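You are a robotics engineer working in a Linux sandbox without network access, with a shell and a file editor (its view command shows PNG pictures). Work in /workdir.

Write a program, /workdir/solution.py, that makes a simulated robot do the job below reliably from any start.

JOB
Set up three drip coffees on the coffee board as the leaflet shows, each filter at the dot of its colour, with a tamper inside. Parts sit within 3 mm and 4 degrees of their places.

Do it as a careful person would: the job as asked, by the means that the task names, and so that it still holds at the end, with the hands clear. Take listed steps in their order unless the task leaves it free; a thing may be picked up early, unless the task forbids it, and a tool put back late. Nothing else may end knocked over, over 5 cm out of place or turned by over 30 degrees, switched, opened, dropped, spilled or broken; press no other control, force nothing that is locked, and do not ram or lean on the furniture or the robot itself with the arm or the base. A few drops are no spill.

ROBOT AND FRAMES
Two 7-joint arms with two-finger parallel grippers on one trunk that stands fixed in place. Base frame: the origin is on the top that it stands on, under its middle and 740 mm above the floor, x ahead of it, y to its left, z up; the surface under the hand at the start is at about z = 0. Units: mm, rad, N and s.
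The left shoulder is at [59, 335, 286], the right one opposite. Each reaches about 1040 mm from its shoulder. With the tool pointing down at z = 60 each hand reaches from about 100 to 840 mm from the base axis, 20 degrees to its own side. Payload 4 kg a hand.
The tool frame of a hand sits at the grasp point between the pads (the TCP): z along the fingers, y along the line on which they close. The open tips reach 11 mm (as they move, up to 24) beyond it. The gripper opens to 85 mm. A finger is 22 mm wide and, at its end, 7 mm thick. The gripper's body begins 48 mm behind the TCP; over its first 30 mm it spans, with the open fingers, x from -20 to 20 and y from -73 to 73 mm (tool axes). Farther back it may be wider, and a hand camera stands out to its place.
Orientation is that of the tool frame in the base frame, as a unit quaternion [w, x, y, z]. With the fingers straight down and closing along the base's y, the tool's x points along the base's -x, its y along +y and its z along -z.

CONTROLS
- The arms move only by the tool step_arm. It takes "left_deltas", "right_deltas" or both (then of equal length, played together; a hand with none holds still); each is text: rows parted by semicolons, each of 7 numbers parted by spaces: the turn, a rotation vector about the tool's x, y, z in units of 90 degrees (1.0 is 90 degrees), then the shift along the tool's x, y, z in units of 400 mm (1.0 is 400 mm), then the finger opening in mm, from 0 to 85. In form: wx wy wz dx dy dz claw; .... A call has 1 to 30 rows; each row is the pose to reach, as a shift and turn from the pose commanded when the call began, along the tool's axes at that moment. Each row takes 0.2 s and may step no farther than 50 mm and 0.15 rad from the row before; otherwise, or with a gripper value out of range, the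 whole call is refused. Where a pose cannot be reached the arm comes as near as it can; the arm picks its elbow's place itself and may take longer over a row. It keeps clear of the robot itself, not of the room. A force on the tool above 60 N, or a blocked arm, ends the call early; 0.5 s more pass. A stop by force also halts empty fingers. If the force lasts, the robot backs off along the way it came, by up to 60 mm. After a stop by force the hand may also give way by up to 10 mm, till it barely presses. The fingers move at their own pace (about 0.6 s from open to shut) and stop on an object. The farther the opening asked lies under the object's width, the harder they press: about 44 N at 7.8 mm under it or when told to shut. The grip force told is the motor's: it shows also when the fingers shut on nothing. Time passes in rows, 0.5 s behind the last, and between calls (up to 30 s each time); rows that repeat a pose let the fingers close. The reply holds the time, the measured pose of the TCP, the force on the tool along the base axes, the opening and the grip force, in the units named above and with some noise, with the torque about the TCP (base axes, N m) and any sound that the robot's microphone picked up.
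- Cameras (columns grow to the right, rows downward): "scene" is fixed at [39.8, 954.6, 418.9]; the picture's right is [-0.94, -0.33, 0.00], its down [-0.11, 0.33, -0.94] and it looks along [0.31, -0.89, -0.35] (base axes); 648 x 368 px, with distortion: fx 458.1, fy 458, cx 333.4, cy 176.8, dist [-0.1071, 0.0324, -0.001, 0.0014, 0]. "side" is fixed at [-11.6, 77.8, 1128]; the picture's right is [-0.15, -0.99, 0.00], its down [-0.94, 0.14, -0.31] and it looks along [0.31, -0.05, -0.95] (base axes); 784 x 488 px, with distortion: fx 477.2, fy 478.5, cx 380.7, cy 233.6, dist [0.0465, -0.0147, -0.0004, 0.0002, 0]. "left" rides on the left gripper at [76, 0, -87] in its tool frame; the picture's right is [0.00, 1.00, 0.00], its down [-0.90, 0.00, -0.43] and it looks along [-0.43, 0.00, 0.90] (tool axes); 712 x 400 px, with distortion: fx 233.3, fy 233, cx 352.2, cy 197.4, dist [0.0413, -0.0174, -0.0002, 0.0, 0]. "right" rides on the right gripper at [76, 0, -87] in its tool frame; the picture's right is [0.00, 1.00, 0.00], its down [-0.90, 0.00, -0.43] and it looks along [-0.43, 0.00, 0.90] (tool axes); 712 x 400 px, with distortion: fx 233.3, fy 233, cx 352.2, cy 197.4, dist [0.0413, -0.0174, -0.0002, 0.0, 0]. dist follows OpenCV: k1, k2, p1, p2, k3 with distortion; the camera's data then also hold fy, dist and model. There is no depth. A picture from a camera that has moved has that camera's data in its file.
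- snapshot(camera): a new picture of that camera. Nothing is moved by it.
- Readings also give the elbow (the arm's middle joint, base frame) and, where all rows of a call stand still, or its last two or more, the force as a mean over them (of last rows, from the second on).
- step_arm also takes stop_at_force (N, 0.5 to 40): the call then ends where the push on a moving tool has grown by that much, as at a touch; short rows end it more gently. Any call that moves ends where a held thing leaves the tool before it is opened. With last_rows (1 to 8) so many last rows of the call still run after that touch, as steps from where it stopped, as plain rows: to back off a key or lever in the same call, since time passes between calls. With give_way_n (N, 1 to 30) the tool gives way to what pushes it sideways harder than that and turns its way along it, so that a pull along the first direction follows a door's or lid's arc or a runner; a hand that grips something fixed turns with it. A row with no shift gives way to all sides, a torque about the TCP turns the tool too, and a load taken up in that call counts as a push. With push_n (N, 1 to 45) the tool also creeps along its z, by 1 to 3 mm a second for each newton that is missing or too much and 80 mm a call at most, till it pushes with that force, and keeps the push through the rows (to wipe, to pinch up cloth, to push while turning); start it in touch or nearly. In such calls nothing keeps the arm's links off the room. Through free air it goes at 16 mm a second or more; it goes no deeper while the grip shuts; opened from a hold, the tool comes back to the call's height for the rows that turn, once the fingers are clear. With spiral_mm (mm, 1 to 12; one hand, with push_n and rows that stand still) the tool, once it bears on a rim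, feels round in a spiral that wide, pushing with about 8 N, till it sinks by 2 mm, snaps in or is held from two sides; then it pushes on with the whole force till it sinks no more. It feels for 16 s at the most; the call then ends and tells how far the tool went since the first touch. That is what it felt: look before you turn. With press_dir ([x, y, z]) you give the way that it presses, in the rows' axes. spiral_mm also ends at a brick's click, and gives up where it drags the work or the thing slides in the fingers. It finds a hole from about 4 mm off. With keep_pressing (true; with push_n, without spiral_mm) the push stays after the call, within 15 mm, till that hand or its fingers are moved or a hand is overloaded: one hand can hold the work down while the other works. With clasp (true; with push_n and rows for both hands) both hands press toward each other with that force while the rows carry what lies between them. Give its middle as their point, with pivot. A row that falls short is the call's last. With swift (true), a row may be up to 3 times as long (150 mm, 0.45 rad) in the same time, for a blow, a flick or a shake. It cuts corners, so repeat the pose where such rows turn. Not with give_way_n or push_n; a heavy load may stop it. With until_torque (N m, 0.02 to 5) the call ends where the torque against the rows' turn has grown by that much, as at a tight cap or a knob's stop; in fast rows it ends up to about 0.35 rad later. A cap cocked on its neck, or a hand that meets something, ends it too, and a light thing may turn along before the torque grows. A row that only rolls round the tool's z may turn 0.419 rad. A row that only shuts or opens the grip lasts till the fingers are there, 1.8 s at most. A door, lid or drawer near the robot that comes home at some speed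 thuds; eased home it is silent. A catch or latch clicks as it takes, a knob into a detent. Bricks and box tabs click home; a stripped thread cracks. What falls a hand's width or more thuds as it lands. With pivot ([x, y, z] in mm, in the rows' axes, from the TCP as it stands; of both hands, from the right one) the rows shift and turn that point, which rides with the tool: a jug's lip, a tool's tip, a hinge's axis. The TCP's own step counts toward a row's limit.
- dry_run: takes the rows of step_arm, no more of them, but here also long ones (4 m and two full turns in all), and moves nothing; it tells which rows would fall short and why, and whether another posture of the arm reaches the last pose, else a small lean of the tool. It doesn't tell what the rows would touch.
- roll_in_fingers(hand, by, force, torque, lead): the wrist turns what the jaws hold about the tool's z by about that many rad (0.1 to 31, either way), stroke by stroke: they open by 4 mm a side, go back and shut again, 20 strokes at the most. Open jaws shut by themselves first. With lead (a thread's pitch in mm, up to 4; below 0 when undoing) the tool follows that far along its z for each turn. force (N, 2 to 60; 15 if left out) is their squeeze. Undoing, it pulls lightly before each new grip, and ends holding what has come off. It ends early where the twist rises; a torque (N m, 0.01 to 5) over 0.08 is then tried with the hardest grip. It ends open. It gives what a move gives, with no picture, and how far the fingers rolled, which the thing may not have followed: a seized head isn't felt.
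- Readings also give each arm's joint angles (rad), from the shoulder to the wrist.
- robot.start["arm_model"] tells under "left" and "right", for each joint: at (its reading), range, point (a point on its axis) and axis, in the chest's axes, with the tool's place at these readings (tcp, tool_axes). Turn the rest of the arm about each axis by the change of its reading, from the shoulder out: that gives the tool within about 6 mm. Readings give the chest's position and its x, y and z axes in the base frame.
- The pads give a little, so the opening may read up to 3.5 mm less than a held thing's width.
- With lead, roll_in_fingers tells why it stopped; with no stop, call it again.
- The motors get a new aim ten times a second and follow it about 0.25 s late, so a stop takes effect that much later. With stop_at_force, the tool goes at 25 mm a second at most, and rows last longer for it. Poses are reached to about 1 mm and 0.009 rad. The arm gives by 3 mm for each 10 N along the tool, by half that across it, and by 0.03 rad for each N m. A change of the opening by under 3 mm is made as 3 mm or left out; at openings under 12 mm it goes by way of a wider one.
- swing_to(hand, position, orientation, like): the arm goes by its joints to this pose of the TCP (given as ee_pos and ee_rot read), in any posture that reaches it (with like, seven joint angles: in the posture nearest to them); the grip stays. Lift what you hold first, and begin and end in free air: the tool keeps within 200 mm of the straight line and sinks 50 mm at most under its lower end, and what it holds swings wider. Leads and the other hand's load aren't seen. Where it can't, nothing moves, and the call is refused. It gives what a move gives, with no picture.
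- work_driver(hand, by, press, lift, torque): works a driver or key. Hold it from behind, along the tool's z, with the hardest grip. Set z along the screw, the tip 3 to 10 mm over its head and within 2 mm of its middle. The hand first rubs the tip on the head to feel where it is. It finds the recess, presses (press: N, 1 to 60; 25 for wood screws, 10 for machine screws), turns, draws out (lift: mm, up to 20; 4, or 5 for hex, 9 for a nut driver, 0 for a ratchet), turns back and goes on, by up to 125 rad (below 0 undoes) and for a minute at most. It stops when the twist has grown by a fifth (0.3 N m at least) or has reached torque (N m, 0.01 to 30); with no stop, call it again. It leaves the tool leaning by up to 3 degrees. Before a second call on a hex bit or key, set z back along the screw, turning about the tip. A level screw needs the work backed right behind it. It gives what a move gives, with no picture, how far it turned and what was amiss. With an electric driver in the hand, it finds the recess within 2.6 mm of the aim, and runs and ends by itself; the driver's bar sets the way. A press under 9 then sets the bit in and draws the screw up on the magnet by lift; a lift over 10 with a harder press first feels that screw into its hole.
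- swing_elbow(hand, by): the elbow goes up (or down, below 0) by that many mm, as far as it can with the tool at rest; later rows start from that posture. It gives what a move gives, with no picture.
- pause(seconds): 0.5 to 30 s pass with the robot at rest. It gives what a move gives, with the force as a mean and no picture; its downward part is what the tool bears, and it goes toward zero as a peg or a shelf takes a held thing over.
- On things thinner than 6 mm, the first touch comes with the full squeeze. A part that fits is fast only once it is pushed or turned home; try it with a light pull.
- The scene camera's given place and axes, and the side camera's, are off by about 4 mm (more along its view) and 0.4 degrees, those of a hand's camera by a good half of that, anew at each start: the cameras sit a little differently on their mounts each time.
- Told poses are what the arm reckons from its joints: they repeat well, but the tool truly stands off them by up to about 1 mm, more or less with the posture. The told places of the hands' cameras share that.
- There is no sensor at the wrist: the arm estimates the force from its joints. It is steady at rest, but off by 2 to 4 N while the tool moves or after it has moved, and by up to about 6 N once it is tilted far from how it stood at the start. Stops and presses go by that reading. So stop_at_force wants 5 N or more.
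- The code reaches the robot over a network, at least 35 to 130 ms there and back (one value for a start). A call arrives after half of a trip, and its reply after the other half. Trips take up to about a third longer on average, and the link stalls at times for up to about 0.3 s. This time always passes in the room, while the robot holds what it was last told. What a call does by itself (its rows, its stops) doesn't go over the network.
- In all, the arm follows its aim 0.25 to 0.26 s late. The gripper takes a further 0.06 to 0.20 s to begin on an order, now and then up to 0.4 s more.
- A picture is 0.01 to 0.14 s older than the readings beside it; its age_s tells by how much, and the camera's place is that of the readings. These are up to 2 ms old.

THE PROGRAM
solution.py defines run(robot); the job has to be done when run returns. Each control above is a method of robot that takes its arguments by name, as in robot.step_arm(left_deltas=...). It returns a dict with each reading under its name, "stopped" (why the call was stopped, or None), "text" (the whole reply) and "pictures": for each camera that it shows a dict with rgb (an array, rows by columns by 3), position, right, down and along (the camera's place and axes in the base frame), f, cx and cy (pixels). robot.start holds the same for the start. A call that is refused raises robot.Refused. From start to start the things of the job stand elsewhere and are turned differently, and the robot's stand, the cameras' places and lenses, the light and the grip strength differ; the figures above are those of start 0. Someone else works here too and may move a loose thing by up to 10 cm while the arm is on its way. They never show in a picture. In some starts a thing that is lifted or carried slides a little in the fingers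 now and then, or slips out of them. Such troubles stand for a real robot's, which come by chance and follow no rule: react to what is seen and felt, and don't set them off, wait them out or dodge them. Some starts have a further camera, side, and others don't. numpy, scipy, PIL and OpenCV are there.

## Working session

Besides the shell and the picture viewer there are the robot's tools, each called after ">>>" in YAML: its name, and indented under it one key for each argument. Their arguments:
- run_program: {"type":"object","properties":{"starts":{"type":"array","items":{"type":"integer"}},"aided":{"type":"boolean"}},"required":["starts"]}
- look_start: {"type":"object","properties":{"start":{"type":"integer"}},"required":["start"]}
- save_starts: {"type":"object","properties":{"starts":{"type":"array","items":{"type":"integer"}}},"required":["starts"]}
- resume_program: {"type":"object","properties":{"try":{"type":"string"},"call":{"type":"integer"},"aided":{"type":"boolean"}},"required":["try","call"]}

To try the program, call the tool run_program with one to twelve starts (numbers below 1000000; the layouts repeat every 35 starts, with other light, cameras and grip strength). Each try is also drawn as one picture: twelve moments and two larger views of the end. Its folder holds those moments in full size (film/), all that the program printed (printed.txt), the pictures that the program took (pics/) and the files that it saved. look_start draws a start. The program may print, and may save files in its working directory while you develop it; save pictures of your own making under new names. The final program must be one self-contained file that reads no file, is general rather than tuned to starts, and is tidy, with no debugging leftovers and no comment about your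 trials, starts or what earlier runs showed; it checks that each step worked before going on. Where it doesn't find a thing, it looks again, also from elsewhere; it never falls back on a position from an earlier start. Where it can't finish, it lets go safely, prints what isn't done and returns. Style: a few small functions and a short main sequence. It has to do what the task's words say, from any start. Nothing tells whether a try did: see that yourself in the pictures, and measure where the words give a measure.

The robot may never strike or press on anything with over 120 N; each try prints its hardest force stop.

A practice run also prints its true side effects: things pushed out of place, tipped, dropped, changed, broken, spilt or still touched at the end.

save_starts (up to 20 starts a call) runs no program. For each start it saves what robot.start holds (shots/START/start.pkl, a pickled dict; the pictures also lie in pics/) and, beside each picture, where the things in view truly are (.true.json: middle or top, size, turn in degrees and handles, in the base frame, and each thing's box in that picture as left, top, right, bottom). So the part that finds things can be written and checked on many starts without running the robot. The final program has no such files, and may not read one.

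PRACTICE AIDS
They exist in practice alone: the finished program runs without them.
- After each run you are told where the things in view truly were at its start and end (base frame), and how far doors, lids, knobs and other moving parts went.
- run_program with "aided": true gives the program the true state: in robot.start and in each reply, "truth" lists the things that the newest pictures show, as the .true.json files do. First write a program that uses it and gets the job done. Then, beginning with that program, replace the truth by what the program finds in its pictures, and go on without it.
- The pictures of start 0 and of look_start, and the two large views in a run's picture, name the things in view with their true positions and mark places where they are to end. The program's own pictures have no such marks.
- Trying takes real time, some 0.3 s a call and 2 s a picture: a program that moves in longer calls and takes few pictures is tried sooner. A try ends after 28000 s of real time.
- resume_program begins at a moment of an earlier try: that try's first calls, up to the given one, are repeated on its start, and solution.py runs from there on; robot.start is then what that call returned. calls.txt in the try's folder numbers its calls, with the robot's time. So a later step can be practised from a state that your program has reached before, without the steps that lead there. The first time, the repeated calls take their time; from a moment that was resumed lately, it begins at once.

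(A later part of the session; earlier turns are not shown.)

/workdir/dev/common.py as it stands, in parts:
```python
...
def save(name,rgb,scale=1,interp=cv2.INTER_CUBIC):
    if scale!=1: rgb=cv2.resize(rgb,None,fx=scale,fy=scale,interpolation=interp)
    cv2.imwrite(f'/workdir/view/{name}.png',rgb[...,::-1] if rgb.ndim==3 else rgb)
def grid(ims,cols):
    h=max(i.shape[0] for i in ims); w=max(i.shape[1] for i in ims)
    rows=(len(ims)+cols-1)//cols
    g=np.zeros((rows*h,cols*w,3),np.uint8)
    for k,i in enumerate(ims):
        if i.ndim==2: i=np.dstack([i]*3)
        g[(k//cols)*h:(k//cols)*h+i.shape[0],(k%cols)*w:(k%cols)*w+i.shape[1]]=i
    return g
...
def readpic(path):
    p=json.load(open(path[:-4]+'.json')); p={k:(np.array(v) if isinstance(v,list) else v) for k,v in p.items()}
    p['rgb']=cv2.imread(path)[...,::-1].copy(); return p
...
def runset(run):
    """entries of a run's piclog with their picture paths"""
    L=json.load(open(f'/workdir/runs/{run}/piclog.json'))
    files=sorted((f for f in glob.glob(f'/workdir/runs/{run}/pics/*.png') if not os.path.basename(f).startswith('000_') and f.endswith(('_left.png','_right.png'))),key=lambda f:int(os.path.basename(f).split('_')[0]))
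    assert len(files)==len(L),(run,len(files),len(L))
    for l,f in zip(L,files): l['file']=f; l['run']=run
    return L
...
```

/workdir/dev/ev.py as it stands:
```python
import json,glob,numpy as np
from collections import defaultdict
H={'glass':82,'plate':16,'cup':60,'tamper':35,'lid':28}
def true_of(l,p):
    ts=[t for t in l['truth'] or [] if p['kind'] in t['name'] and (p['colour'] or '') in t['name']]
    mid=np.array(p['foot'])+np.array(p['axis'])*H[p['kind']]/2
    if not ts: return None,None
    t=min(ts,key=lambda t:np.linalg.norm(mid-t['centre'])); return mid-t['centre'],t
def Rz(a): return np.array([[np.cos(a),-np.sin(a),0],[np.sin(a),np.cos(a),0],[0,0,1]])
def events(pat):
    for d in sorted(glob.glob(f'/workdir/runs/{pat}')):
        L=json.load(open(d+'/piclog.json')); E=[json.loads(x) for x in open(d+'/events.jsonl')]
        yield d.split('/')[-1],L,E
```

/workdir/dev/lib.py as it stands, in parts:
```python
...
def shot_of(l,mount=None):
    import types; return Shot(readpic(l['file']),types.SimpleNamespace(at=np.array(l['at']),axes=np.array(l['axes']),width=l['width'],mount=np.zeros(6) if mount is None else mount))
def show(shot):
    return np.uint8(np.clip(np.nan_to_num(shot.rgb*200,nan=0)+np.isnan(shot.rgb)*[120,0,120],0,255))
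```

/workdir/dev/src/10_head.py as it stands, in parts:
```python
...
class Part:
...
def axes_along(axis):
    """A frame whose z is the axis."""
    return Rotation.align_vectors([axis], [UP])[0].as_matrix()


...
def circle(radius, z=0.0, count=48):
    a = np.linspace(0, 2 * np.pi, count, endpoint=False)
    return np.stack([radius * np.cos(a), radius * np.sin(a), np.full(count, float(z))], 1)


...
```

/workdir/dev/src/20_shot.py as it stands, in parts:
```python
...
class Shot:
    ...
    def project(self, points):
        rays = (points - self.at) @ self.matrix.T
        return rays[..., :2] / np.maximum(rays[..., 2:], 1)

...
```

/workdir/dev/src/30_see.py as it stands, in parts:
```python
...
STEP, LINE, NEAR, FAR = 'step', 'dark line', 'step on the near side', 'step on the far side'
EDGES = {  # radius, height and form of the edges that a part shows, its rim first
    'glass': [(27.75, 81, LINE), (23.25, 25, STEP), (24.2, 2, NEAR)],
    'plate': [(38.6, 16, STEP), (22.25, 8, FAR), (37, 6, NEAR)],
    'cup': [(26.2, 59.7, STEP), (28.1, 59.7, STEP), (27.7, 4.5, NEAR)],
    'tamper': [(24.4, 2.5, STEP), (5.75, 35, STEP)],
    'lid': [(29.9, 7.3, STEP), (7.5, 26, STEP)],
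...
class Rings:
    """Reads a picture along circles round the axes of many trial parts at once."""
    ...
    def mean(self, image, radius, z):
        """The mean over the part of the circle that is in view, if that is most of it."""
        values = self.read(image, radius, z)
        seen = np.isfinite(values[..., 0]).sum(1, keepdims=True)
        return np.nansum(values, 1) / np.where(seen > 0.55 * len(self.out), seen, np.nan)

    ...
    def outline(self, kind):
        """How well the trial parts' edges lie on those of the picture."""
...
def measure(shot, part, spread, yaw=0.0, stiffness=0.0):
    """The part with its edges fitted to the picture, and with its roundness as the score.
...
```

```bash
cd /workdir/dev; cat > /workdir/solution.py <<'E'
import numpy as np
from scipy.spatial.transform import Rotation as R
def run(robot):
    q=robot.start['left_ee_rot']; A=R.from_quat(q,scalar_first=True).as_matrix(); cmd=np.array(robot.start['left_ee_pos']); out=open('exp.txt','w')
    def rep(name,r):
        e=np.array(r['left_ee_pos'])-cmd; a=R.from_matrix(R.from_quat(r['left_ee_rot'],scalar_first=True).as_matrix()@A.T).as_rotvec()*1000
        return f"[{e[0]:.1f} {e[1]:.1f} {e[2]:.1f}|{a[0]:.0f} {a[1]:.0f}]"
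    def mv(d,claw=40,n=1,hold=0,**o):
        nonlocal cmd
        d=np.array(d,float); rows=[' '.join(f'{v:.7f}' for v in (0,0,0,*(A.T@d*min(k+1,n)/n/400),claw)) for k in range(n+hold)]
        r=robot.step_arm(left_deltas=';'.join(rows),**o); cmd=cmd+d; return rep('',r)
    def P(n,l): print(n,' '.join(l),file=out); out.flush()
    P('go',[mv([-120,-100,0],n=5,hold=1)])
    P('stay',[mv([0,0,0]) for _ in range(6)])
    P('pause',[rep('',robot.pause(seconds=1)) for _ in range(4)])
    P('claw',[mv([0,0,0],claw=c) for c in (30,40,30,40)])
    P('down10',[mv([0,0,-10]) for _ in range(6)])
    P('up10',[mv([0,0,10]) for _ in range(6)])
    P('down2',[mv([0,0,-2]) for _ in range(6)])
    P('x+.3',[mv([.3,0,0]) for _ in range(8)])
    P('x-.3',[mv([-.3,0,0]) for _ in range(8)])
    P('y+.3',[mv([0,.3,0]) for _ in range(8)])
    P('feel',[mv([0,0,s*45],n=2,**({'stop_at_force':7} if s<0 else {})) for _ in range(4) for s in (-1,1)])
    P('hold',[mv([0,0,s*45],n=2,hold=5) for _ in range(4) for s in (-1,1)])
    P('slow',[mv([0,0,s*45],n=15) for _ in range(4) for s in (-1,1)])
    P('side',[mv([s*30,0,0],n=2,hold=1) for _ in range(4) for s in (-1,1)])
    P('stay',[mv([0,0,0],hold=3) for _ in range(6)])
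    print(robot.step_arm(left_deltas='0 0 0 0 0 0 40')['text'],file=out); out.close()
E
```

```text
(no output)
```

>>> run_program:
  starts: [0]
  aided: true

```text
start 0: the program ran to its end; ended at 128 s after 96 calls; force stops 0; side effects: none; picture: runs/012_start0/film.png
truly, at the start (base frame, mm): small coffee glass middle [206.0, 243.0, 41.0], turned -156.0 degrees; red drip plate middle [378.0, 434.0, 8.0], turned 30.0 degrees; red filter cup middle [486.0, -100.0, 30.0], turned 115.0 degrees; coffee tamper middle [300.0, -306.0, 18.0], turned 35.0 degrees; red filter lid middle [365.0, -145.0, 14.0], turned -10.0 degrees; small coffee glass middle [459.0, 195.0, 41.0], turned 144.0 degrees; blue drip plate middle [501.0, 484.0, 8.0], turned -78.0 degrees; blue filter cup middle [255.0, -156.0, 30.0], turned 155.0 degrees; coffee tamper middle [396.0, -307.0, 18.0], turned -157.0 degrees; blue filter lid middle [647.0, -153.0, 14.0], turned -169.0 degrees; small coffee glass middle [488.0, 80.0, 41.0], turned -146.0 degrees; gold drip plate middle [207.0, 380.0, 8.0], turned 68.0 degrees; gold filter cup middle [95.0, -70.0, 30.0], turned 4.0 degrees; coffee tamper middle [482.0, -403.0, 18.0], turned -96.0 degrees; gold filter lid middle [253.0, -453.0, 14.0], turned 7.0 degrees; leaflet middle [656.0, 134.0, 133.0], turned -91.0 degrees
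truly, at the end (base frame, mm): small coffee glass middle [206.0, 243.0, 41.0], turned -156.0 degrees; red drip plate middle [378.0, 434.0, 8.0], turned 30.0 degrees; red filter cup middle [486.0, -100.0, 30.0], turned 115.0 degrees; coffee tamper middle [300.0, -306.0, 18.0], turned 35.0 degrees; red filter lid middle [365.0, -145.0, 14.0], turned -10.0 degrees; small coffee glass middle [459.0, 195.0, 41.0], turned 144.0 degrees; blue drip plate middle [501.0, 484.0, 8.0], turned -78.0 degrees; blue filter cup middle [255.0, -156.0, 30.0], turned 155.0 degrees; coffee tamper middle [396.0, -307.0, 18.0], turned -157.0 degrees; blue filter lid middle [647.0, -153.0, 14.0], turned -169.0 degrees; small coffee glass middle [488.0, 80.0, 41.0], turned -146.0 degrees; gold drip plate middle [207.0, 380.0, 8.0], turned 68.0 degrees; gold filter cup middle [95.0, -70.0, 30.0], turned 4.0 degrees; coffee tamper middle [482.0, -403.0, 18.0], turned -96.0 degrees; gold filter lid middle [253.0, -453.0, 14.0], turned 7.0 degrees; coffee board middle [338.0, 100.0, 12.0], turned -90.0 degrees
```

```bash
cd /workdir/runs; cut -c1-400 012_start0/exp.txt | head -24
```

```text
go [-0.5 0.1 0.0|2 2]
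stay [-0.1 0.3 -0.1|-0 2] [-0.2 0.3 0.0|-0 2] [-0.2 0.3 0.0|-0 2] [-0.2 0.3 0.0|-0 2] [-0.2 0.3 0.0|-0 2] [-0.2 0.3 0.0|-0 2]
pause [-0.2 0.3 0.0|-0 2] [-0.2 0.3 0.0|-0 2] [-0.2 0.3 0.0|-0 2] [-0.2 0.3 0.0|-0 2]
claw [-0.2 0.3 0.0|-0 2] [-0.2 0.3 -0.1|-0 2] [-0.2 0.3 -0.1|-0 2] [-0.2 0.3 -0.2|-0 2]
down10 [-0.2 0.0 0.4|-0 2] [-0.2 0.1 0.1|-0 4] [-0.3 0.2 0.7|-0 2] [-0.2 -0.4 -0.3|-0 4] [-0.2 -0.1 -0.5|-0 4] [0.3 -0.3 -0.2|-0 4]
up10 [-0.4 0.2 0.4|-0 2] [-0.2 0.2 0.1|-0 2] [-0.3 0.0 0.4|-0 2] [-0.5 -0.2 -0.3|-0 2] [-0.2 -0.3 0.8|-0 2] [-0.3 -0.2 0.1|-0 2]
down2 [-0.3 -0.1 0.1|-0 2] [-0.6 -0.1 -0.1|-0 4] [-0.4 -0.1 -0.1|-0 2] [-0.5 0.0 0.0|-0 2] [-0.2 0.0 0.4|-0 2] [-0.2 -0.2 0.1|-0 4]
x+.3 [-0.4 -0.2 0.3|-0 2] [0.2 0.2 0.5|-0 2] [-0.1 0.1 0.5|-0 2] [-0.4 0.1 0.5|-0 2] [-0.7 0.1 0.5|-0 2] [0.1 -0.5 0.3|-0 4] [-0.1 -0.5 0.4|-0 2] [-0.4 -0.5 0.4|-0 2]
x-.3 [-0.1 -0.5 0.4|-0 2] [0.2 -0.5 0.4|-0 2] [0.5 -0.5 0.4|-0 2] [-0.1 0.0 0.5|-0 2] [0.1 -0.2 0.3|-0 2] [0.5 -0.1 0.3|-0 2] [-0.2 -0.4 0.3|-0 2] [0.1 -0.4 0.3|-0 2]
y+.3 [0.0 0.3 0.1|-0 2] [0.0 -0.1 0.2|-0 2] [0.0 -0.4 0.1|-0 2] [0.0 -0.7 0.1|-0 2] [-0.4 -0.0 0.1|-0 2] [-0.4 -0.4 0.1|-0 2] [-0.4 -0.7 0.1|-0 2] [-0.1 -0.1 0.3|-0 2]
feel [-0.1 -0.3 0.4|-0 4] [-0.1 0.3 0.4|-0 0] [-0.4 -0.0 0.1|-0 4] [-0.8 -0.1 0.4|-0 2] [-0.7 -0.2 0.0|-0 4] [-0.3 -0.3 0.6|-0 0] [-0.2 -0.1 -0.1|-0 4] [-0.4 0.1 0.9|-0 0]
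hold [-0.3 -0.2 0.0|-0 2] [-0.2 0.1 0.1|-0 2] [-0.2 -0.3 0.2|-0 2] [-0.5 0.1 -0.2|-0 2] [-0.5 0.1 0.6|-0 2] [-0.3 -0.2 0.3|-0 2] [-0.3 0.2 0.2|-0 2] [-0.4 -0.4 0.0|-0 2]
slow [-0.4 -0.4 -0.3|-0 4] [-0.1 -0.1 0.1|-0 2] [0.0 -0.0 -0.2|-0 4] [0.3 0.4 0.7|-0 2] [-0.3 -0.0 -0.2|-0 4] [-0.4 0.1 0.0|-0 2] [0.0 0.3 -0.6|-0 4] [-0.1 0.1 -0.2|-0 2]
side [-0.2 -0.0 0.1|-0 2] [0.0 -0.1 -0.1|-0 4] [-0.4 -0.3 0.1|-0 2] [0.0 -0.2 0.1|-0 4] [-0.2 0.3 -0.3|-0 2] [0.0 -0.0 0.0|-0 4] [-0.1 -0.1 0.0|-0 2] [-0.2 -0.3 0.0|-0 4]
stay [-0.2 -0.3 -0.1|-0 2] [-0.2 -0.3 -0.1|-0 2] [-0.2 -0.3 -0.1|-0 2] [-0.2 -0.3 -0.1|-0 2] [-0.2 -0.3 -0.1|-0 2] [-0.2 -0.3 -0.1|-0 2]
t: 127.7
left_ee_pos: [365.1, 147.1, 237.5]
left_ee_rot: [0.0, -0.002, 1.0, -0.001]
left_force: [-2.1, 1.5, 0.3]
left_mean force: [-2.04, 1.54, 0.31]
left_moment: [-0.36, -0.09, -0.02]
left_width: 39.4
left_grip_force: 0.0
left_joint angles: [-0.079, 0.274, -0.764, 1.864, 0.211, 1.087, 2.374]
```

```bash
cd /workdir/dev; export OMP_NUM_THREADS=1 OPENBLAS_NUM_THREADS=1; cat > crops.py <<'E'
from lib import *
from ev import events
def part_of(p): return Part(p['kind'],p['colour'],np.array(p['foot']),np.array(p['axis']))
def crop(l,part,half=45,size=300,draw=True,raw=True):
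    s=shot_of(l,np.array(l['mount']))
    pic=readpic(l['file'])
    K=s.lens; size_=pic['rgb'].shape[1::-1]
    px,_=cv2.initUndistortRectifyMap(K,np.array(pic['dist']),None,K,size_,cv2.CV_32FC2)
    im=cv2.remap(pic['rgb'],px,None,cv2.INTER_CUBIC) if raw else show(s)
    mid=(part.foot+part.top)/2; c=s.project(mid); h=half*K[0,0]/((mid-s.at)@s.matrix[2]); k=size/(2*h)
    M=np.array([[k,0,size/2-k*c[0]],[0,k,size/2-k*c[1]]]); out=cv2.warpAffine(im,M,(size,size),flags=cv2.INTER_CUBIC)
    if draw:
        for r,z,f in EDGES[part.kind]:
            for p in s.project(part.foot+circle(r,z,24)@axes_along(part.axis).T):
                q=M@np.r_[p,1]; cv2.circle(out,(int(round(q[0])),int(round(q[1]))),1,(0,255,0),-1)
    return out
E
cat > t_c.py <<'E'
from crops import *
ims={'grip':[],'held':[],'check':[]}
for run,L,E in events('011_start[0789]'):
    L=runset(run); seen=set()
    for e in E:
        tag,p=(e[2],e[3]) if e[0]=='vs' else ('held',e[3]) if e[0]=='held' else (None,None)
        if tag in ims and p['kind']=='tamper' and (tag not in seen) and (tag!='held' or L[e[1]]['tag']=='hover'):
            seen.add(tag); ims[tag].append(crop(L[e[1]],part_of(p),42,380))
save('c',grid(ims['grip']+ims['held']+ims['check'],4))
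E
python3 t_c.py
```

```text
(no output)
```

View /workdir/view/c.png

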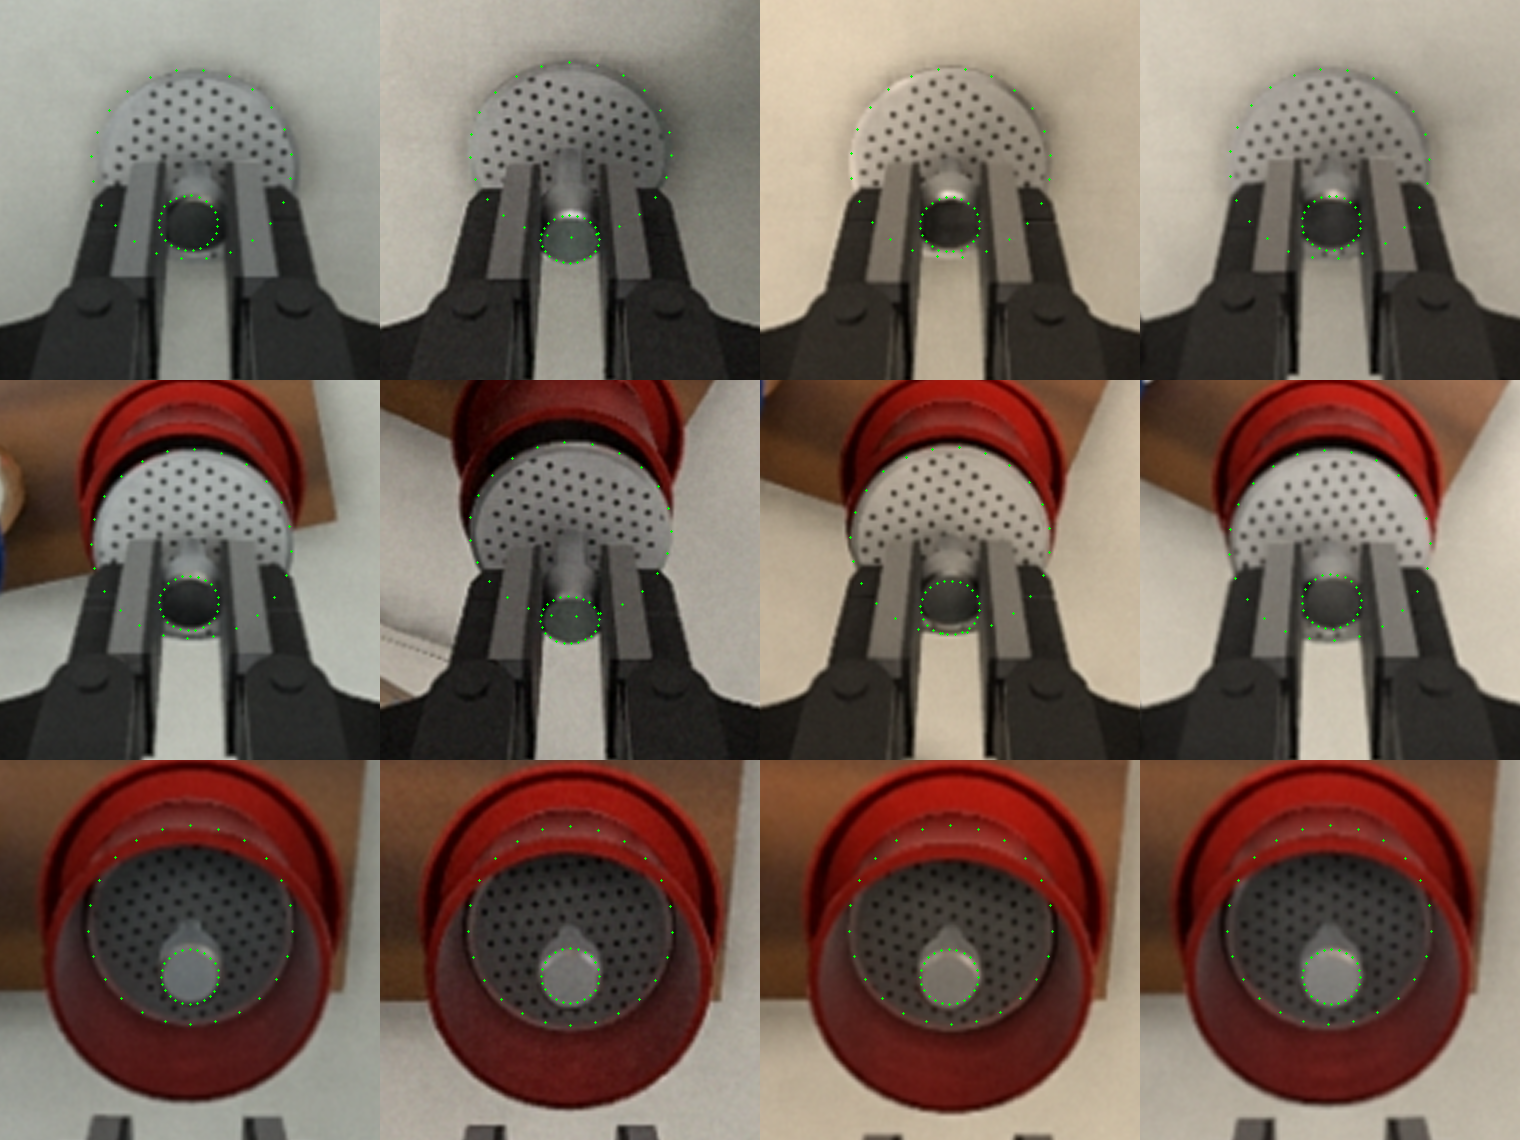

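```bash
cd /workdir/dev; export OMP_NUM_THREADS=1 OPENBLAS_NUM_THREADS=1; cat > refit.py <<'E'
import lib
from crops import *
from ev import true_of, Rz
from collections import defaultdict
np.set_printoptions(suppress=True,precision=2,linewidth=200,sign=' ',floatmode='fixed')
def cases(kind,pat='011*',cap=14):
    out=[]; 
    for run,L,E in events(pat):
        L=runset(run); cnt=defaultdict(int); grip=None
        for e in E:
            tag,p,arm=(e[2],e[3],e[4]) if e[0]=='vs' else (L[e[1]]['tag'],e[2],e[4]) if e[0]=='held' else (None,None,None)
            if tag not in('near','grip','view','hover','check','below') or p['kind']!=kind: continue
            if tag in('near','grip') and p['foot'][2]>5: continue
            err,t=true_of(L[e[1]],p)
            if err is None or np.linalg.norm(err)>7 or t['tilt']>3: continue
            cnt[tag]+=1
            if cnt[tag]>4: continue
            l=L[e[1]]; s=shot_of(l,np.array(l['mount'])); s.tints=s.marks=None
            out.append(dict(run=run,tag=tag,part=part_of(p),arm=arm,shot=s,true=np.array(t['centre'],float),l=l))
    return out
def evaluate(C,fit=None):
    S=defaultdict(list)
    for c in C:
        held=c['tag'] in('view','hover'); a=c['arm']
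        m=(fit or (lambda c:measure(c['shot'],c['part'],[6,1.5,12,0.15],a['yaw'],[1.5,1,0.3,40]) if held else measure(c['shot'],c['part'],[4,4,0,0])))(c)
        e=((m.foot+m.top)/2-c['true'])@Rz(a['yaw']); tl=0 if abs(a['tilt'])<0.1 else int(np.sign(a['tilt']))
        S['held' if held else c['tag'],tl].append(np.r_[e,np.degrees(m.axis@Rz(a['yaw'])[:,0]),Rings(c['shot'],m.foot[None],axes_along(m.axis)[None]).outline(m.kind)[0]])
    for tag in ('near','grip','held','below','check'):
        s=''
        for tl in (-1,0,1):
            v=np.array(S[tag,tl])
            if len(v)>2: s+=f" |{tl:+d} n{len(v):2d} x {v[:,0].mean():+.2f}±{v[:,0].std():.2f}"+(f" z {v[:,2].mean():+.2f}±{v[:,2].std():.2f} a {v[:,3].mean():+.1f}±{v[:,3].std():.1f}" if tag=='held' else '')+f" s{v[:,4].mean():.3f}"
        if s: print(f'   {tag:5s}',s)
E
cat > t_m.py <<'E'
from refit import *
C=cases('tamper'); print(len(C))
for m in ([(24.4,2.5,STEP),(5.75,35,STEP)],
          [(24.5,0,NEAR),(24.4,2.5,FAR),(5.75,35,STEP)],
          [(24.5,0.5,NEAR),(24.5,2,FAR),(6.0,35,STEP)],
          [(24.5,0.5,NEAR),(24.5,2,FAR),(6.4,34.3,FAR),(5.75,35,NEAR)],
          [(24.5,1,STEP),(6.4,34.3,FAR)]):
    EDGES['tamper']=m; print(m); evaluate(C)
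E
time python3 t_m.py
```

```text
150
[(24.4, 2.5, 'step'), (5.75, 35, 'step')]
   near   |+0 n22 x -0.33±0.91 s0.470 |+1 n 7 x -1.26±0.81 s0.394
   grip   |+0 n22 x -0.19±0.62 s0.235 |+1 n 7 x -0.70±0.98 s0.218
   held   |+0 n41 x -0.62±0.65 z -0.00±0.68 a +1.0±0.7 s0.479 |+1 n19 x -1.13±0.75 z +1.66±1.43 a -0.0±0.6 s0.404
   check  |+0 n26 x -1.18±0.98 s0.525
[(24.5, 0, 'step on the near side'), (24.4, 2.5, 'step on the far side'), (5.75, 35, 'step')]
   near   |+0 n22 x -0.37±0.87 s0.505 |+1 n 7 x -0.78±0.57 s0.407
   grip   |+0 n22 x -0.15±0.60 s0.256 |+1 n 7 x -0.42±0.86 s0.219
   held   |+0 n41 x -0.08±0.65 z -0.09±0.66 a -0.1±0.5 s0.479 |+1 n19 x -0.92±0.74 z +1.64±1.47 a -0.2±0.5 s0.405
   check  |+0 n26 x -1.31±0.90 s0.528
[(24.5, 0.5, 'step on the near side'), (24.5, 2, 'step on the far side'), (6.0, 35, 'step')]
   near   |+0 n22 x -0.42±0.95 s0.433 |+1 n 7 x -1.44±1.00 s0.380
   grip   |+0 n22 x -0.50±0.78 s0.225 |+1 n 7 x -0.98±0.87 s0.206
   held   |+0 n41 x -0.16±0.66 z -0.16±0.67 a -0.1±1.0 s0.446 |+1 n19 x -0.98±0.75 z +2.34±1.74 a -0.1±0.6 s0.406
   check  |+0 n26 x -1.37±0.76 s0.563
[(24.5, 0.5, 'step on the near side'), (24.5, 2, 'step on the far side'), (6.4, 34.3, 'step on the far side'), (5.75, 35, 'step on the near side')]
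   near   |+0 n22 x -0.39±0.87 s0.445 |+1 n 7 x -1.43±0.93 s0.369
   grip   |+0 n22 x -0.25±0.59 s0.241 |+1 n 7 x -0.61±0.95 s0.207
   held   |+0 n41 x -0.17±0.65 z -0.06±0.67 a +0.0±0.4 s0.461 |+1 n19 x -0.93±0.72 z +2.20±1.55 a -0.1±0.5 s0.406
   check  |+0 n26 x -1.64±0.77 s0.550
[(24.5, 1, 'step'), (6.4, 34.3, 'step on the far side')]
   near   |+0 n22 x -1.07±0.77 s0.299 |+1 n 7 x -1.57±0.60 s0.284
   grip   |+0 n22 x -0.63±0.70 s0.203 |+1 n 7 x -1.16±0.89 s0.175
   held   |+0 n41 x -0.25±0.66 z -0.45±0.71 a -0.3±0.6 s0.405 |+1 n19 x -0.97±0.76 z +2.52±1.77 a -0.3±0.7 s0.366
   check  |+0 n26 x -1.23±0.76 s0.401
real	0m56.692s
user	0m56.975s
sys	0m1.577s
```

```bash
cd /workdir/dev; export OMP_NUM_THREADS=1 OPENBLAS_NUM_THREADS=1; cat > t_m.py <<'E'
from refit import *
C=[c for c in cases('tamper') if c['arm']['tilt']>0.1 and c['tag']=='hover']
EDGES['tamper']=[(24.5,0,NEAR),(24.4,2.5,FAR),(5.75,35,STEP)]
ims=[]
for c in C[:8]:
    a=c['arm']; m=measure(c['shot'],c['part'],[6,1.5,12,0.15],a['yaw'],[1.5,1,0.3,40])
    print(c['run'],((m.foot+m.top)/2-c['true'])@Rz(a['yaw']),(m.foot-c['part'].foot)@Rz(a['yaw']),np.array(a['axes']).T@(m.foot-a['at']),c['l']['width'])
    ims.append(crop(c['l'],m,36,400))
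save('c',grid(ims,4))
E
python3 t_m.py
```

```text
011_start0 [ 0.42 -0.04  1.19] [ 0.54  0.49  0.62] [-7.24  0.49 47.01] 12.9
011_start11 [-1.20  0.27  0.38] [ 0.17  0.43 -0.76] [-8.54  0.43 54.13] 12.9
011_start11 [-0.60  0.86 -1.78] [ 0.77  1.48 -1.17] [-13.16   1.48  48.86] 12.9
011_start15 [-1.68  0.33  3.59] [-0.13  0.48  0.23] [-4.80  0.48 45.49] 12.8
011_start17 [-1.41  0.08  3.49] [ 0.34  0.47 -0.04] [-6.21  0.47 45.04] 12.8
011_start17 [-1.17 -0.02  3.38] [ 0.24  0.46 -0.46] [-6.19  0.46 45.47] 12.8
011_start17 [-1.44  0.70  2.66] [ 0.19  0.33 -0.37] [-6.12  0.33 45.39] 12.8
011_start17 [-0.93 -0.08  0.76] [ 0.93  0.34 -0.34] [-8.09  0.34 50.95] 12.8
```

View /workdir/view/c.png

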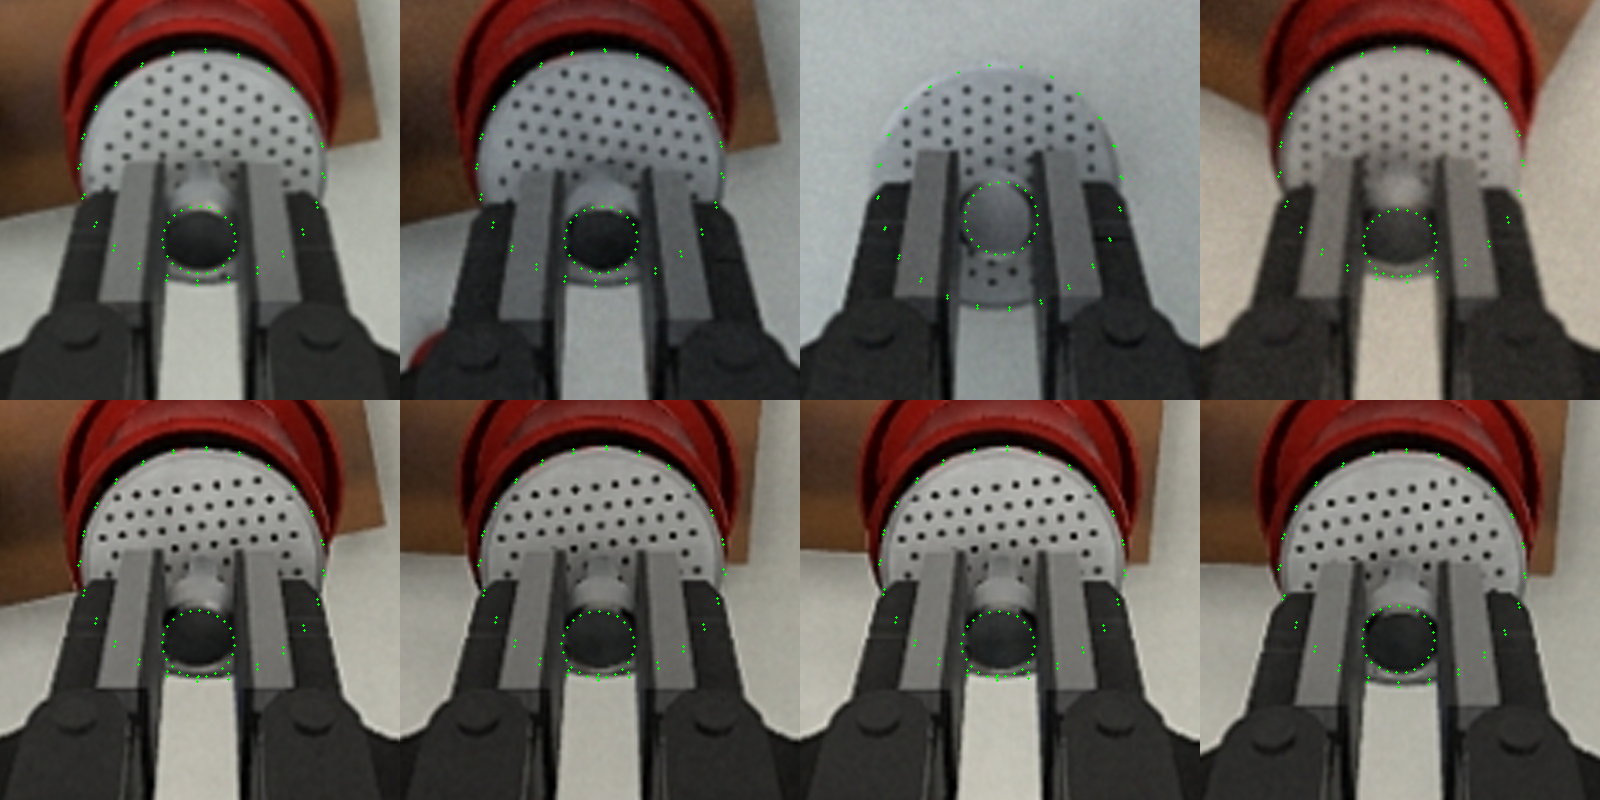

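```bash
cd /workdir/dev; cat > t_slide.py <<'E'
from ev import *
import sys
np.set_printoptions(suppress=True,precision=1,linewidth=200)
for run,L,E in events(sys.argv[1]):
    ref=None; out=[]; n=0
    for e in E:
        if e[0]=='vs' and e[2]=='grip': p,arm=e[3:5]; first=True; n+=1
        elif e[0]=='held': p,arm=e[3:5]; first=False
        else: continue
        err,t=true_of(L[e[1]],p)
        if t is None: continue
        rel=(np.array(t['centre'])-arm['at'])@np.array(arm['axes'])
        if first: ref=rel,t['tilt']; continue
        d=(np.array(arm['axes'])@(rel-ref[0]))@Rz(arm['yaw'])
        if np.linalg.norm(d)>2.3 or abs(t['tilt']-ref[1])>1.5:
            out.append(f"{p['kind']}@{L[e[1]]['tag']} {d} t{ref[1]}->{t['tilt']} ({arm['tilt']:.1f})"); ref=rel,t['tilt']
    print(run,n,'; '.join(out[:8]))
E
python3 t_slide.py '011*'; grep -h 'left the tool' /workdir/runs/0{08,10,11}*/printed.txt | cut -c1-90
```

```text
011_start0 15 
011_start10 18 
011_start11 26 glass@view [1.2 1.4 2.2] t0->1 (-0.0); plate@view [-0.9 -0.4  0.6] t1->5 (0.0); cup@view [ 0.1 -0.8 -6. ] t0->0 (0.0); tamper@view [-0.3  0.7 -6.7] t1->0 (0.2)
011_start12 14 plate@view [-0.2 -0.5  1.7] t2->7 (0.0); plate@view [ 1.  -1.1  1.4] t7->11 (0.1); plate@hover [-0.   0.5  0.3] t11->13 (0.1); tamper@hover [-0.4  0.1 -0.7] t0->3 (-0.1); tamper@view [ 0.3  0.7 -2.8] t0->1 (0.0)
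011_start15 16 
011_start16 27 
011_start17 21 tamper@view [ 0.6 -0.9 -3.8] t1->1 (0.2); lid@view [ 0.8  0.5 -2.9] t1->0 (-0.4)
011_start7 25 
011_start8 15 plate@view [ 1.1 -1.2  1.2] t0->4 (-0.0)
011_start9 16 tamper@view [-0.6  0.6 -3.7] t0->0 (0.2)
  t438.3 move right [ 308.  -156.4  236.5] yaw 0.11 tilt 0.60 err [  42.  -314.1   -0.1] w
  t325.5 move right [ 262.8 -295.8  222.3] yaw -1.15 tilt -0.42 err [ 0.9 -0.5  0.7] w 2.0
  t339.4 move right [397.1   9.9 222.7] yaw 0.32 tilt 0.21 err [ -18.1 -220.6    0.5] w 3.
  t137.5 ODD move left [458.8 32.3 193.7] yaw -0.12 tilt 0.00 err [-0.5 -0.2 0.9] w 47.2 F
  t791.6 ODD move right [164.5 14.4 222.9] yaw -2.11 tilt -0.42 err [-1.0 0.8 -1.0] w 2.3 
  t191.2 ODD move left [550.7 489.7 193.7] yaw 0.58 tilt 0.00 err [0.1 -0.1 0.5] w 47.2 F 
  t459.2 ODD move left [258.6 -283.4 221.5] yaw -0.74 tilt 0.00 err [0.1 -0.2 -2.3] w 2.0 
  t465.4 ODD move right [397.7 137.0 213.2] yaw 0.47 tilt -0.00 err [91.1 -370.7 0.5] w 5.
```

```bash
cd /workdir/runs; awk '$2>128 && $2<140' 011_start10/calls.txt | tr '\n' ';'; echo; awk '$2>184 && $2<193' 011_start17/calls.txt | tr '\n' ';'; cat > /workdir/solution.py <<'E'
import numpy as np
UNDER=2.0; LIFT=118
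def run(robot):
    def glass(r):
        p=np.array(r['left_ee_pos']); t=min((t for t in r['truth'] if 'glass' in t['name']),key=lambda t:np.linalg.norm(p-t['centre'])); return t['centre'],t['tilt']
    w=57-UNDER
    r=robot.step_arm(left_deltas=f'0 0 0 0 0 0 {w}'); print(r['left_width'],r['left_grip_force']); print(glass(robot.snapshot(camera='left')))
    r=robot.step_arm(left_deltas=';'.join(f'0 0 0 0 0 {-LIFT*k/3/400} {w}' for k in (1,2,3,3))); print(r['left_width'],r['left_grip_force'],r['stopped'],r['left_ee_pos']); print(glass(robot.snapshot(camera='left')))
    for k in range(2):
        r=robot.step_arm(left_deltas=';'.join(f'0 0 0 0 {10*k/400} 0 {w}' for k in (1,2,3,2,1,0))); print(r['left_width'],r['left_grip_force'],r['stopped']); print(glass(robot.snapshot(camera='left')))
E
```

```text
65 129.6 s step_arm;66 129.6 s snapshot;67 131.5 s step_arm;68 131.6 s snapshot;69 133.3 s step_arm;70 135.1 s step_arm;71 136.1 s step_arm;72 136.2 s snapshot;73 137.5 s step_arm;74 139.5 s step_arm;75 139.6 s snapshot;
105 184.4 s step_arm;106 184.5 s snapshot;107 186.2 s step_arm;108 188.1 s step_arm;109 189.3 s step_arm;110 189.5 s snapshot;111 191.2 s step_arm;
```

>>> resume_program:
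  try: "011_start10"
  call: 70
  aided: true

```text
start 10: the program crashed; ended at 136 s after 2 calls; force stops 0; side effects: ph glass is still touched; picture: runs/013_start10/film.png
truly, at the start (base frame, mm): small coffee glass middle [185.0, -39.0, 41.0], turned -89.0 degrees; red drip plate middle [193.0, 79.0, 8.0], turned -155.0 degrees; red filter cup middle [437.0, -235.0, 30.0], turned -142.0 degrees; coffee tamper middle [319.0, -392.0, 18.0], turned 20.0 degrees; red filter lid middle [551.0, -313.0, 14.0], turned -12.0 degrees; small coffee glass middle [458.0, 32.0, 41.0], turned 174.0 degrees; blue drip plate middle [391.0, 411.0, 8.0], turned -37.0 degrees; blue filter cup middle [98.0, -150.0, 30.0], turned 163.0 degrees; coffee tamper middle [416.0, -345.0, 18.0], turned 128.0 degrees; blue filter lid middle [463.0, -79.0, 14.0], turned -73.0 degrees; small coffee glass middle [449.0, 271.0, 41.0], turned 62.0 degrees; gold drip plate middle [299.0, 266.0, 8.0], turned -138.0 degrees; gold filter cup middle [326.0, -269.0, 30.0], turned -93.0 degrees; coffee tamper middle [662.0, -334.0, 18.0], turned -11.0 degrees; gold filter lid middle [157.0, -311.0, 14.0], turned -163.0 degrees; leaflet middle [654.0, -3.0, 133.0], turned -94.0 degrees
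truly, at the end (base frame, mm): small coffee glass middle [185.0, -39.0, 41.0], turned -89.0 degrees; red drip plate middle [193.0, 79.0, 8.0], turned -155.0 degrees; red filter cup middle [437.0, -235.0, 30.0], turned -142.0 degrees; coffee tamper middle [319.0, -392.0, 18.0], turned 20.0 degrees; red filter lid middle [551.0, -313.0, 14.0], turned -12.0 degrees; small coffee glass middle [458.0, 32.0, 41.0], turned 174.0 degrees; blue drip plate middle [391.0, 411.0, 8.0], turned -37.0 degrees; blue filter cup middle [98.0, -150.0, 30.0], turned 163.0 degrees; coffee tamper middle [416.0, -345.0, 18.0], turned 128.0 degrees; blue filter lid middle [463.0, -79.0, 14.0], turned -73.0 degrees; small coffee glass middle [449.0, 271.0, 41.0], turned 62.0 degrees; gold drip plate middle [299.0, 266.0, 8.0], turned -138.0 degrees; gold filter cup middle [326.0, -269.0, 30.0], turned -93.0 degrees; coffee tamper middle [662.0, -334.0, 18.0], turned -11.0 degrees; gold filter lid middle [157.0, -311.0, 14.0], turned -163.0 degrees; coffee board middle [338.0, 0.0, 12.0], turned -90.0 degrees
57.0 16.9
Traceback (most recent call last):
  File "solution.py", line 7, in run
    r=robot.step_arm(left_deltas=f'0 0 0 0 0 0 {w}'); print(r['left_width'],r['left_grip_force']); print(glass(robot.snapshot(camera='left')))
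                                                                                                         ~~~~~^^^^^^^^^^^^^^^^^^^^^^^^^^^^^^^
  File "solution.py", line 5, in glass
    p=np.array(r['left_ee_pos']); t=min((t for t in r['truth'] if 'glass' in t['name']),key=lambda t:np.linalg.norm(p-t['centre'])); return t['centre'],t['tilt']
               ~^^^^^^^^^^^^^^^
KeyError: 'left_ee_pos'
```

>>> resume_program:
  try: "011_start17"
  call: 108
  aided: true

```text
start 17: the program crashed; ended at 189 s after 2 calls; force stops 0; side effects: ph glass is still touched; picture: runs/014_start17/film.png
truly, at the start (base frame, mm): small coffee glass middle [397.0, 344.0, 41.0], turned -51.0 degrees; red drip plate middle [423.0, 510.0, 8.0], turned 137.0 degrees; red filter cup middle [544.0, -405.0, 30.0], turned 159.0 degrees; coffee tamper middle [160.0, -412.0, 18.0], turned 109.0 degrees; red filter lid middle [117.0, 2.0, 14.0], turned 18.0 degrees; small coffee glass middle [479.0, -11.0, 41.0], turned 129.0 degrees; blue drip plate middle [454.0, 167.0, 8.0], turned -88.0 degrees; blue filter cup middle [103.0, -215.0, 30.0], turned -78.0 degrees; coffee tamper middle [259.0, -282.0, 18.0], turned -104.0 degrees; blue filter lid middle [631.0, -226.0, 14.0], turned 144.0 degrees; small coffee glass middle [550.0, 491.0, 41.0], turned -15.0 degrees; gold drip plate middle [281.0, 575.0, 8.0], turned 4.0 degrees; gold filter cup middle [422.0, -277.0, 30.0], turned -31.0 degrees; coffee tamper middle [418.0, -402.0, 18.0], turned 33.0 degrees; gold filter lid middle [200.0, 131.0, 14.0], turned -126.0 degrees; coffee board middle [338.0, 100.0, 12.0], turned -90.0 degrees
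truly, at the end (base frame, mm): small coffee glass middle [344.0, 207.0, 57.0], turned -76.0 degrees; red drip plate middle [423.0, 510.0, 8.0], turned 137.0 degrees; red filter cup middle [544.0, -405.0, 30.0], turned 159.0 degrees; coffee tamper middle [160.0, -412.0, 18.0], turned 109.0 degrees; red filter lid middle [117.0, 2.0, 14.0], turned 18.0 degrees; small coffee glass middle [345.0, 99.0, 57.0], turned 174.0 degrees; blue drip plate middle [454.0, 167.0, 8.0], turned -88.0 degrees; blue filter cup middle [103.0, -215.0, 30.0], turned -78.0 degrees; coffee tamper middle [259.0, -282.0, 18.0], turned -104.0 degrees; blue filter lid middle [631.0, -226.0, 14.0], turned 144.0 degrees; small coffee glass middle [551.0, 490.0, 41.0], turned -15.0 degrees; gold drip plate middle [281.0, 575.0, 8.0], turned 4.0 degrees; gold filter cup middle [422.0, -277.0, 30.0], turned -31.0 degrees; coffee tamper middle [418.0, -402.0, 18.0], turned 33.0 degrees; gold filter lid middle [200.0, 131.0, 14.0], turned -126.0 degrees; coffee tin lid middle [650.0, 500.0, 92.0], turned -90.0 degrees
57.2 16.6
Traceback (most recent call last):
  File "solution.py", line 7, in run
    r=robot.step_arm(left_deltas=f'0 0 0 0 0 0 {w}'); print(r['left_width'],r['left_grip_force']); print(glass(robot.snapshot(camera='left')))
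                                                                                                         ~~~~~^^^^^^^^^^^^^^^^^^^^^^^^^^^^^^^
  File "solution.py", line 5, in glass
    p=np.array(r['left_ee_pos']); t=min((t for t in r['truth'] if 'glass' in t['name']),key=lambda t:np.linalg.norm(p-t['centre'])); return t['centre'],t['tilt']
               ~^^^^^^^^^^^^^^^
KeyError: 'left_ee_pos'
```

```bash
cd /workdir; sed -i "s/p=np.array(r\['left_ee_pos'\])/p=np.array(robot.start['left_ee_pos'])/" solution.py
```

```text
(no output)
```

>>> resume_program:
  try: "011_start10"
  call: 70
  aided: true

```text
start 10: the program ran to its end; ended at 141 s after 8 calls; force stops 0; side effects: ph glass is still touched; picture: runs/015_start10/film.png
truly, at the start (base frame, mm): small coffee glass middle [185.0, -39.0, 41.0], turned -89.0 degrees; red drip plate middle [193.0, 79.0, 8.0], turned -155.0 degrees; red filter cup middle [437.0, -235.0, 30.0], turned -142.0 degrees; coffee tamper middle [319.0, -392.0, 18.0], turned 20.0 degrees; red filter lid middle [551.0, -313.0, 14.0], turned -12.0 degrees; small coffee glass middle [458.0, 32.0, 41.0], turned 174.0 degrees; blue drip plate middle [391.0, 411.0, 8.0], turned -37.0 degrees; blue filter cup middle [98.0, -150.0, 30.0], turned 163.0 degrees; coffee tamper middle [416.0, -345.0, 18.0], turned 128.0 degrees; blue filter lid middle [463.0, -79.0, 14.0], turned -73.0 degrees; small coffee glass middle [449.0, 271.0, 41.0], turned 62.0 degrees; gold drip plate middle [299.0, 266.0, 8.0], turned -138.0 degrees; gold filter cup middle [326.0, -269.0, 30.0], turned -93.0 degrees; coffee tamper middle [662.0, -334.0, 18.0], turned -11.0 degrees; gold filter lid middle [157.0, -311.0, 14.0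], turned -163.0 degrees; leaflet middle [654.0, -3.0, 133.0], turned -94.0 degrees
truly, at the end (base frame, mm): small coffee glass middle [185.0, -39.0, 41.0], turned -89.0 degrees; red drip plate middle [193.0, 79.0, 8.0], turned -155.0 degrees; red filter cup middle [437.0, -235.0, 30.0], turned -142.0 degrees; coffee tamper middle [319.0, -392.0, 18.0], turned 20.0 degrees; red filter lid middle [551.0, -313.0, 14.0], turned -12.0 degrees; small coffee glass middle [458.0, 32.0, 157.0], turned 177.0 degrees; blue drip plate middle [391.0, 411.0, 8.0], turned -37.0 degrees; blue filter cup middle [98.0, -150.0, 30.0], turned 163.0 degrees; coffee tamper middle [416.0, -345.0, 18.0], turned 128.0 degrees; blue filter lid middle [463.0, -79.0, 14.0], turned -73.0 degrees; small coffee glass middle [449.0, 271.0, 41.0], turned 62.0 degrees; gold drip plate middle [299.0, 266.0, 8.0], turned -138.0 degrees; gold filter cup middle [326.0, -269.0, 30.0], turned -93.0 degrees; coffee tamper middle [662.0, -334.0, 18.0], turned -11.0 degrees; gold filter lid middle [157.0, -311.0, 14.0], turned -163.0 degrees; coffee board middle [338.0, 0.0, 12.0], turned -90.0 degrees
57.0 16.9
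([458.0, 32.0, 41.0], 0)
57.0 17.4 None [458.3, 32.6, 193.7]
([458.0, 32.0, 159.0], 0)
57.0 17.5 None
([458.0, 32.0, 159.0], 0)
57.0 17.2 None
([458.0, 32.0, 158.0], 0)
```

>>> resume_program:
  try: "011_start17"
  call: 108
  aided: true

```text
start 17: the program ran to its end; ended at 195 s after 8 calls; force stops 0; side effects: ph glass is still touched; picture: runs/016_start17/film.png
truly, at the start (base frame, mm): small coffee glass middle [397.0, 344.0, 41.0], turned -51.0 degrees; red drip plate middle [423.0, 510.0, 8.0], turned 137.0 degrees; red filter cup middle [544.0, -405.0, 30.0], turned 159.0 degrees; coffee tamper middle [160.0, -412.0, 18.0], turned 109.0 degrees; red filter lid middle [117.0, 2.0, 14.0], turned 18.0 degrees; small coffee glass middle [479.0, -11.0, 41.0], turned 129.0 degrees; blue drip plate middle [454.0, 167.0, 8.0], turned -88.0 degrees; blue filter cup middle [103.0, -215.0, 30.0], turned -78.0 degrees; coffee tamper middle [259.0, -282.0, 18.0], turned -104.0 degrees; blue filter lid middle [631.0, -226.0, 14.0], turned 144.0 degrees; small coffee glass middle [550.0, 491.0, 41.0], turned -15.0 degrees; gold drip plate middle [281.0, 575.0, 8.0], turned 4.0 degrees; gold filter cup middle [422.0, -277.0, 30.0], turned -31.0 degrees; coffee tamper middle [418.0, -402.0, 18.0], turned 33.0 degrees; gold filter lid middle [200.0, 131.0, 14.0], turned -126.0 degrees; coffee board middle [338.0, 100.0, 12.0], turned -90.0 degrees
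truly, at the end (base frame, mm): small coffee glass middle [344.0, 207.0, 57.0], turned -76.0 degrees; red drip plate middle [423.0, 510.0, 8.0], turned 137.0 degrees; red filter cup middle [544.0, -405.0, 30.0], turned 159.0 degrees; coffee tamper middle [160.0, -412.0, 18.0], turned 109.0 degrees; red filter lid middle [117.0, 2.0, 14.0], turned 18.0 degrees; small coffee glass middle [345.0, 99.0, 57.0], turned 174.0 degrees; blue drip plate middle [454.0, 167.0, 8.0], turned -88.0 degrees; blue filter cup middle [103.0, -215.0, 30.0], turned -78.0 degrees; coffee tamper middle [259.0, -282.0, 18.0], turned -104.0 degrees; blue filter lid middle [631.0, -226.0, 14.0], turned 144.0 degrees; small coffee glass middle [552.0, 490.0, 159.0], turned -15.0 degrees; gold drip plate middle [281.0, 575.0, 8.0], turned 4.0 degrees; gold filter cup middle [422.0, -277.0, 30.0], turned -31.0 degrees; coffee tamper middle [418.0, -402.0, 18.0], turned 33.0 degrees; gold filter lid middle [200.0, 131.0, 14.0], turned -126.0 degrees; coffee tin lid middle [650.0, 500.0, 92.0], turned -90.0 degrees
57.2 16.6
([551.0, 490.0, 41.0], 0)
57.2 20.9 None [550.9, 489.4, 193.7]
([551.0, 490.0, 159.0], 0)
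57.2 20.9 None
([551.0, 490.0, 159.0], 0)
57.2 21.1 None
([552.0, 490.0, 159.0], 1)
```

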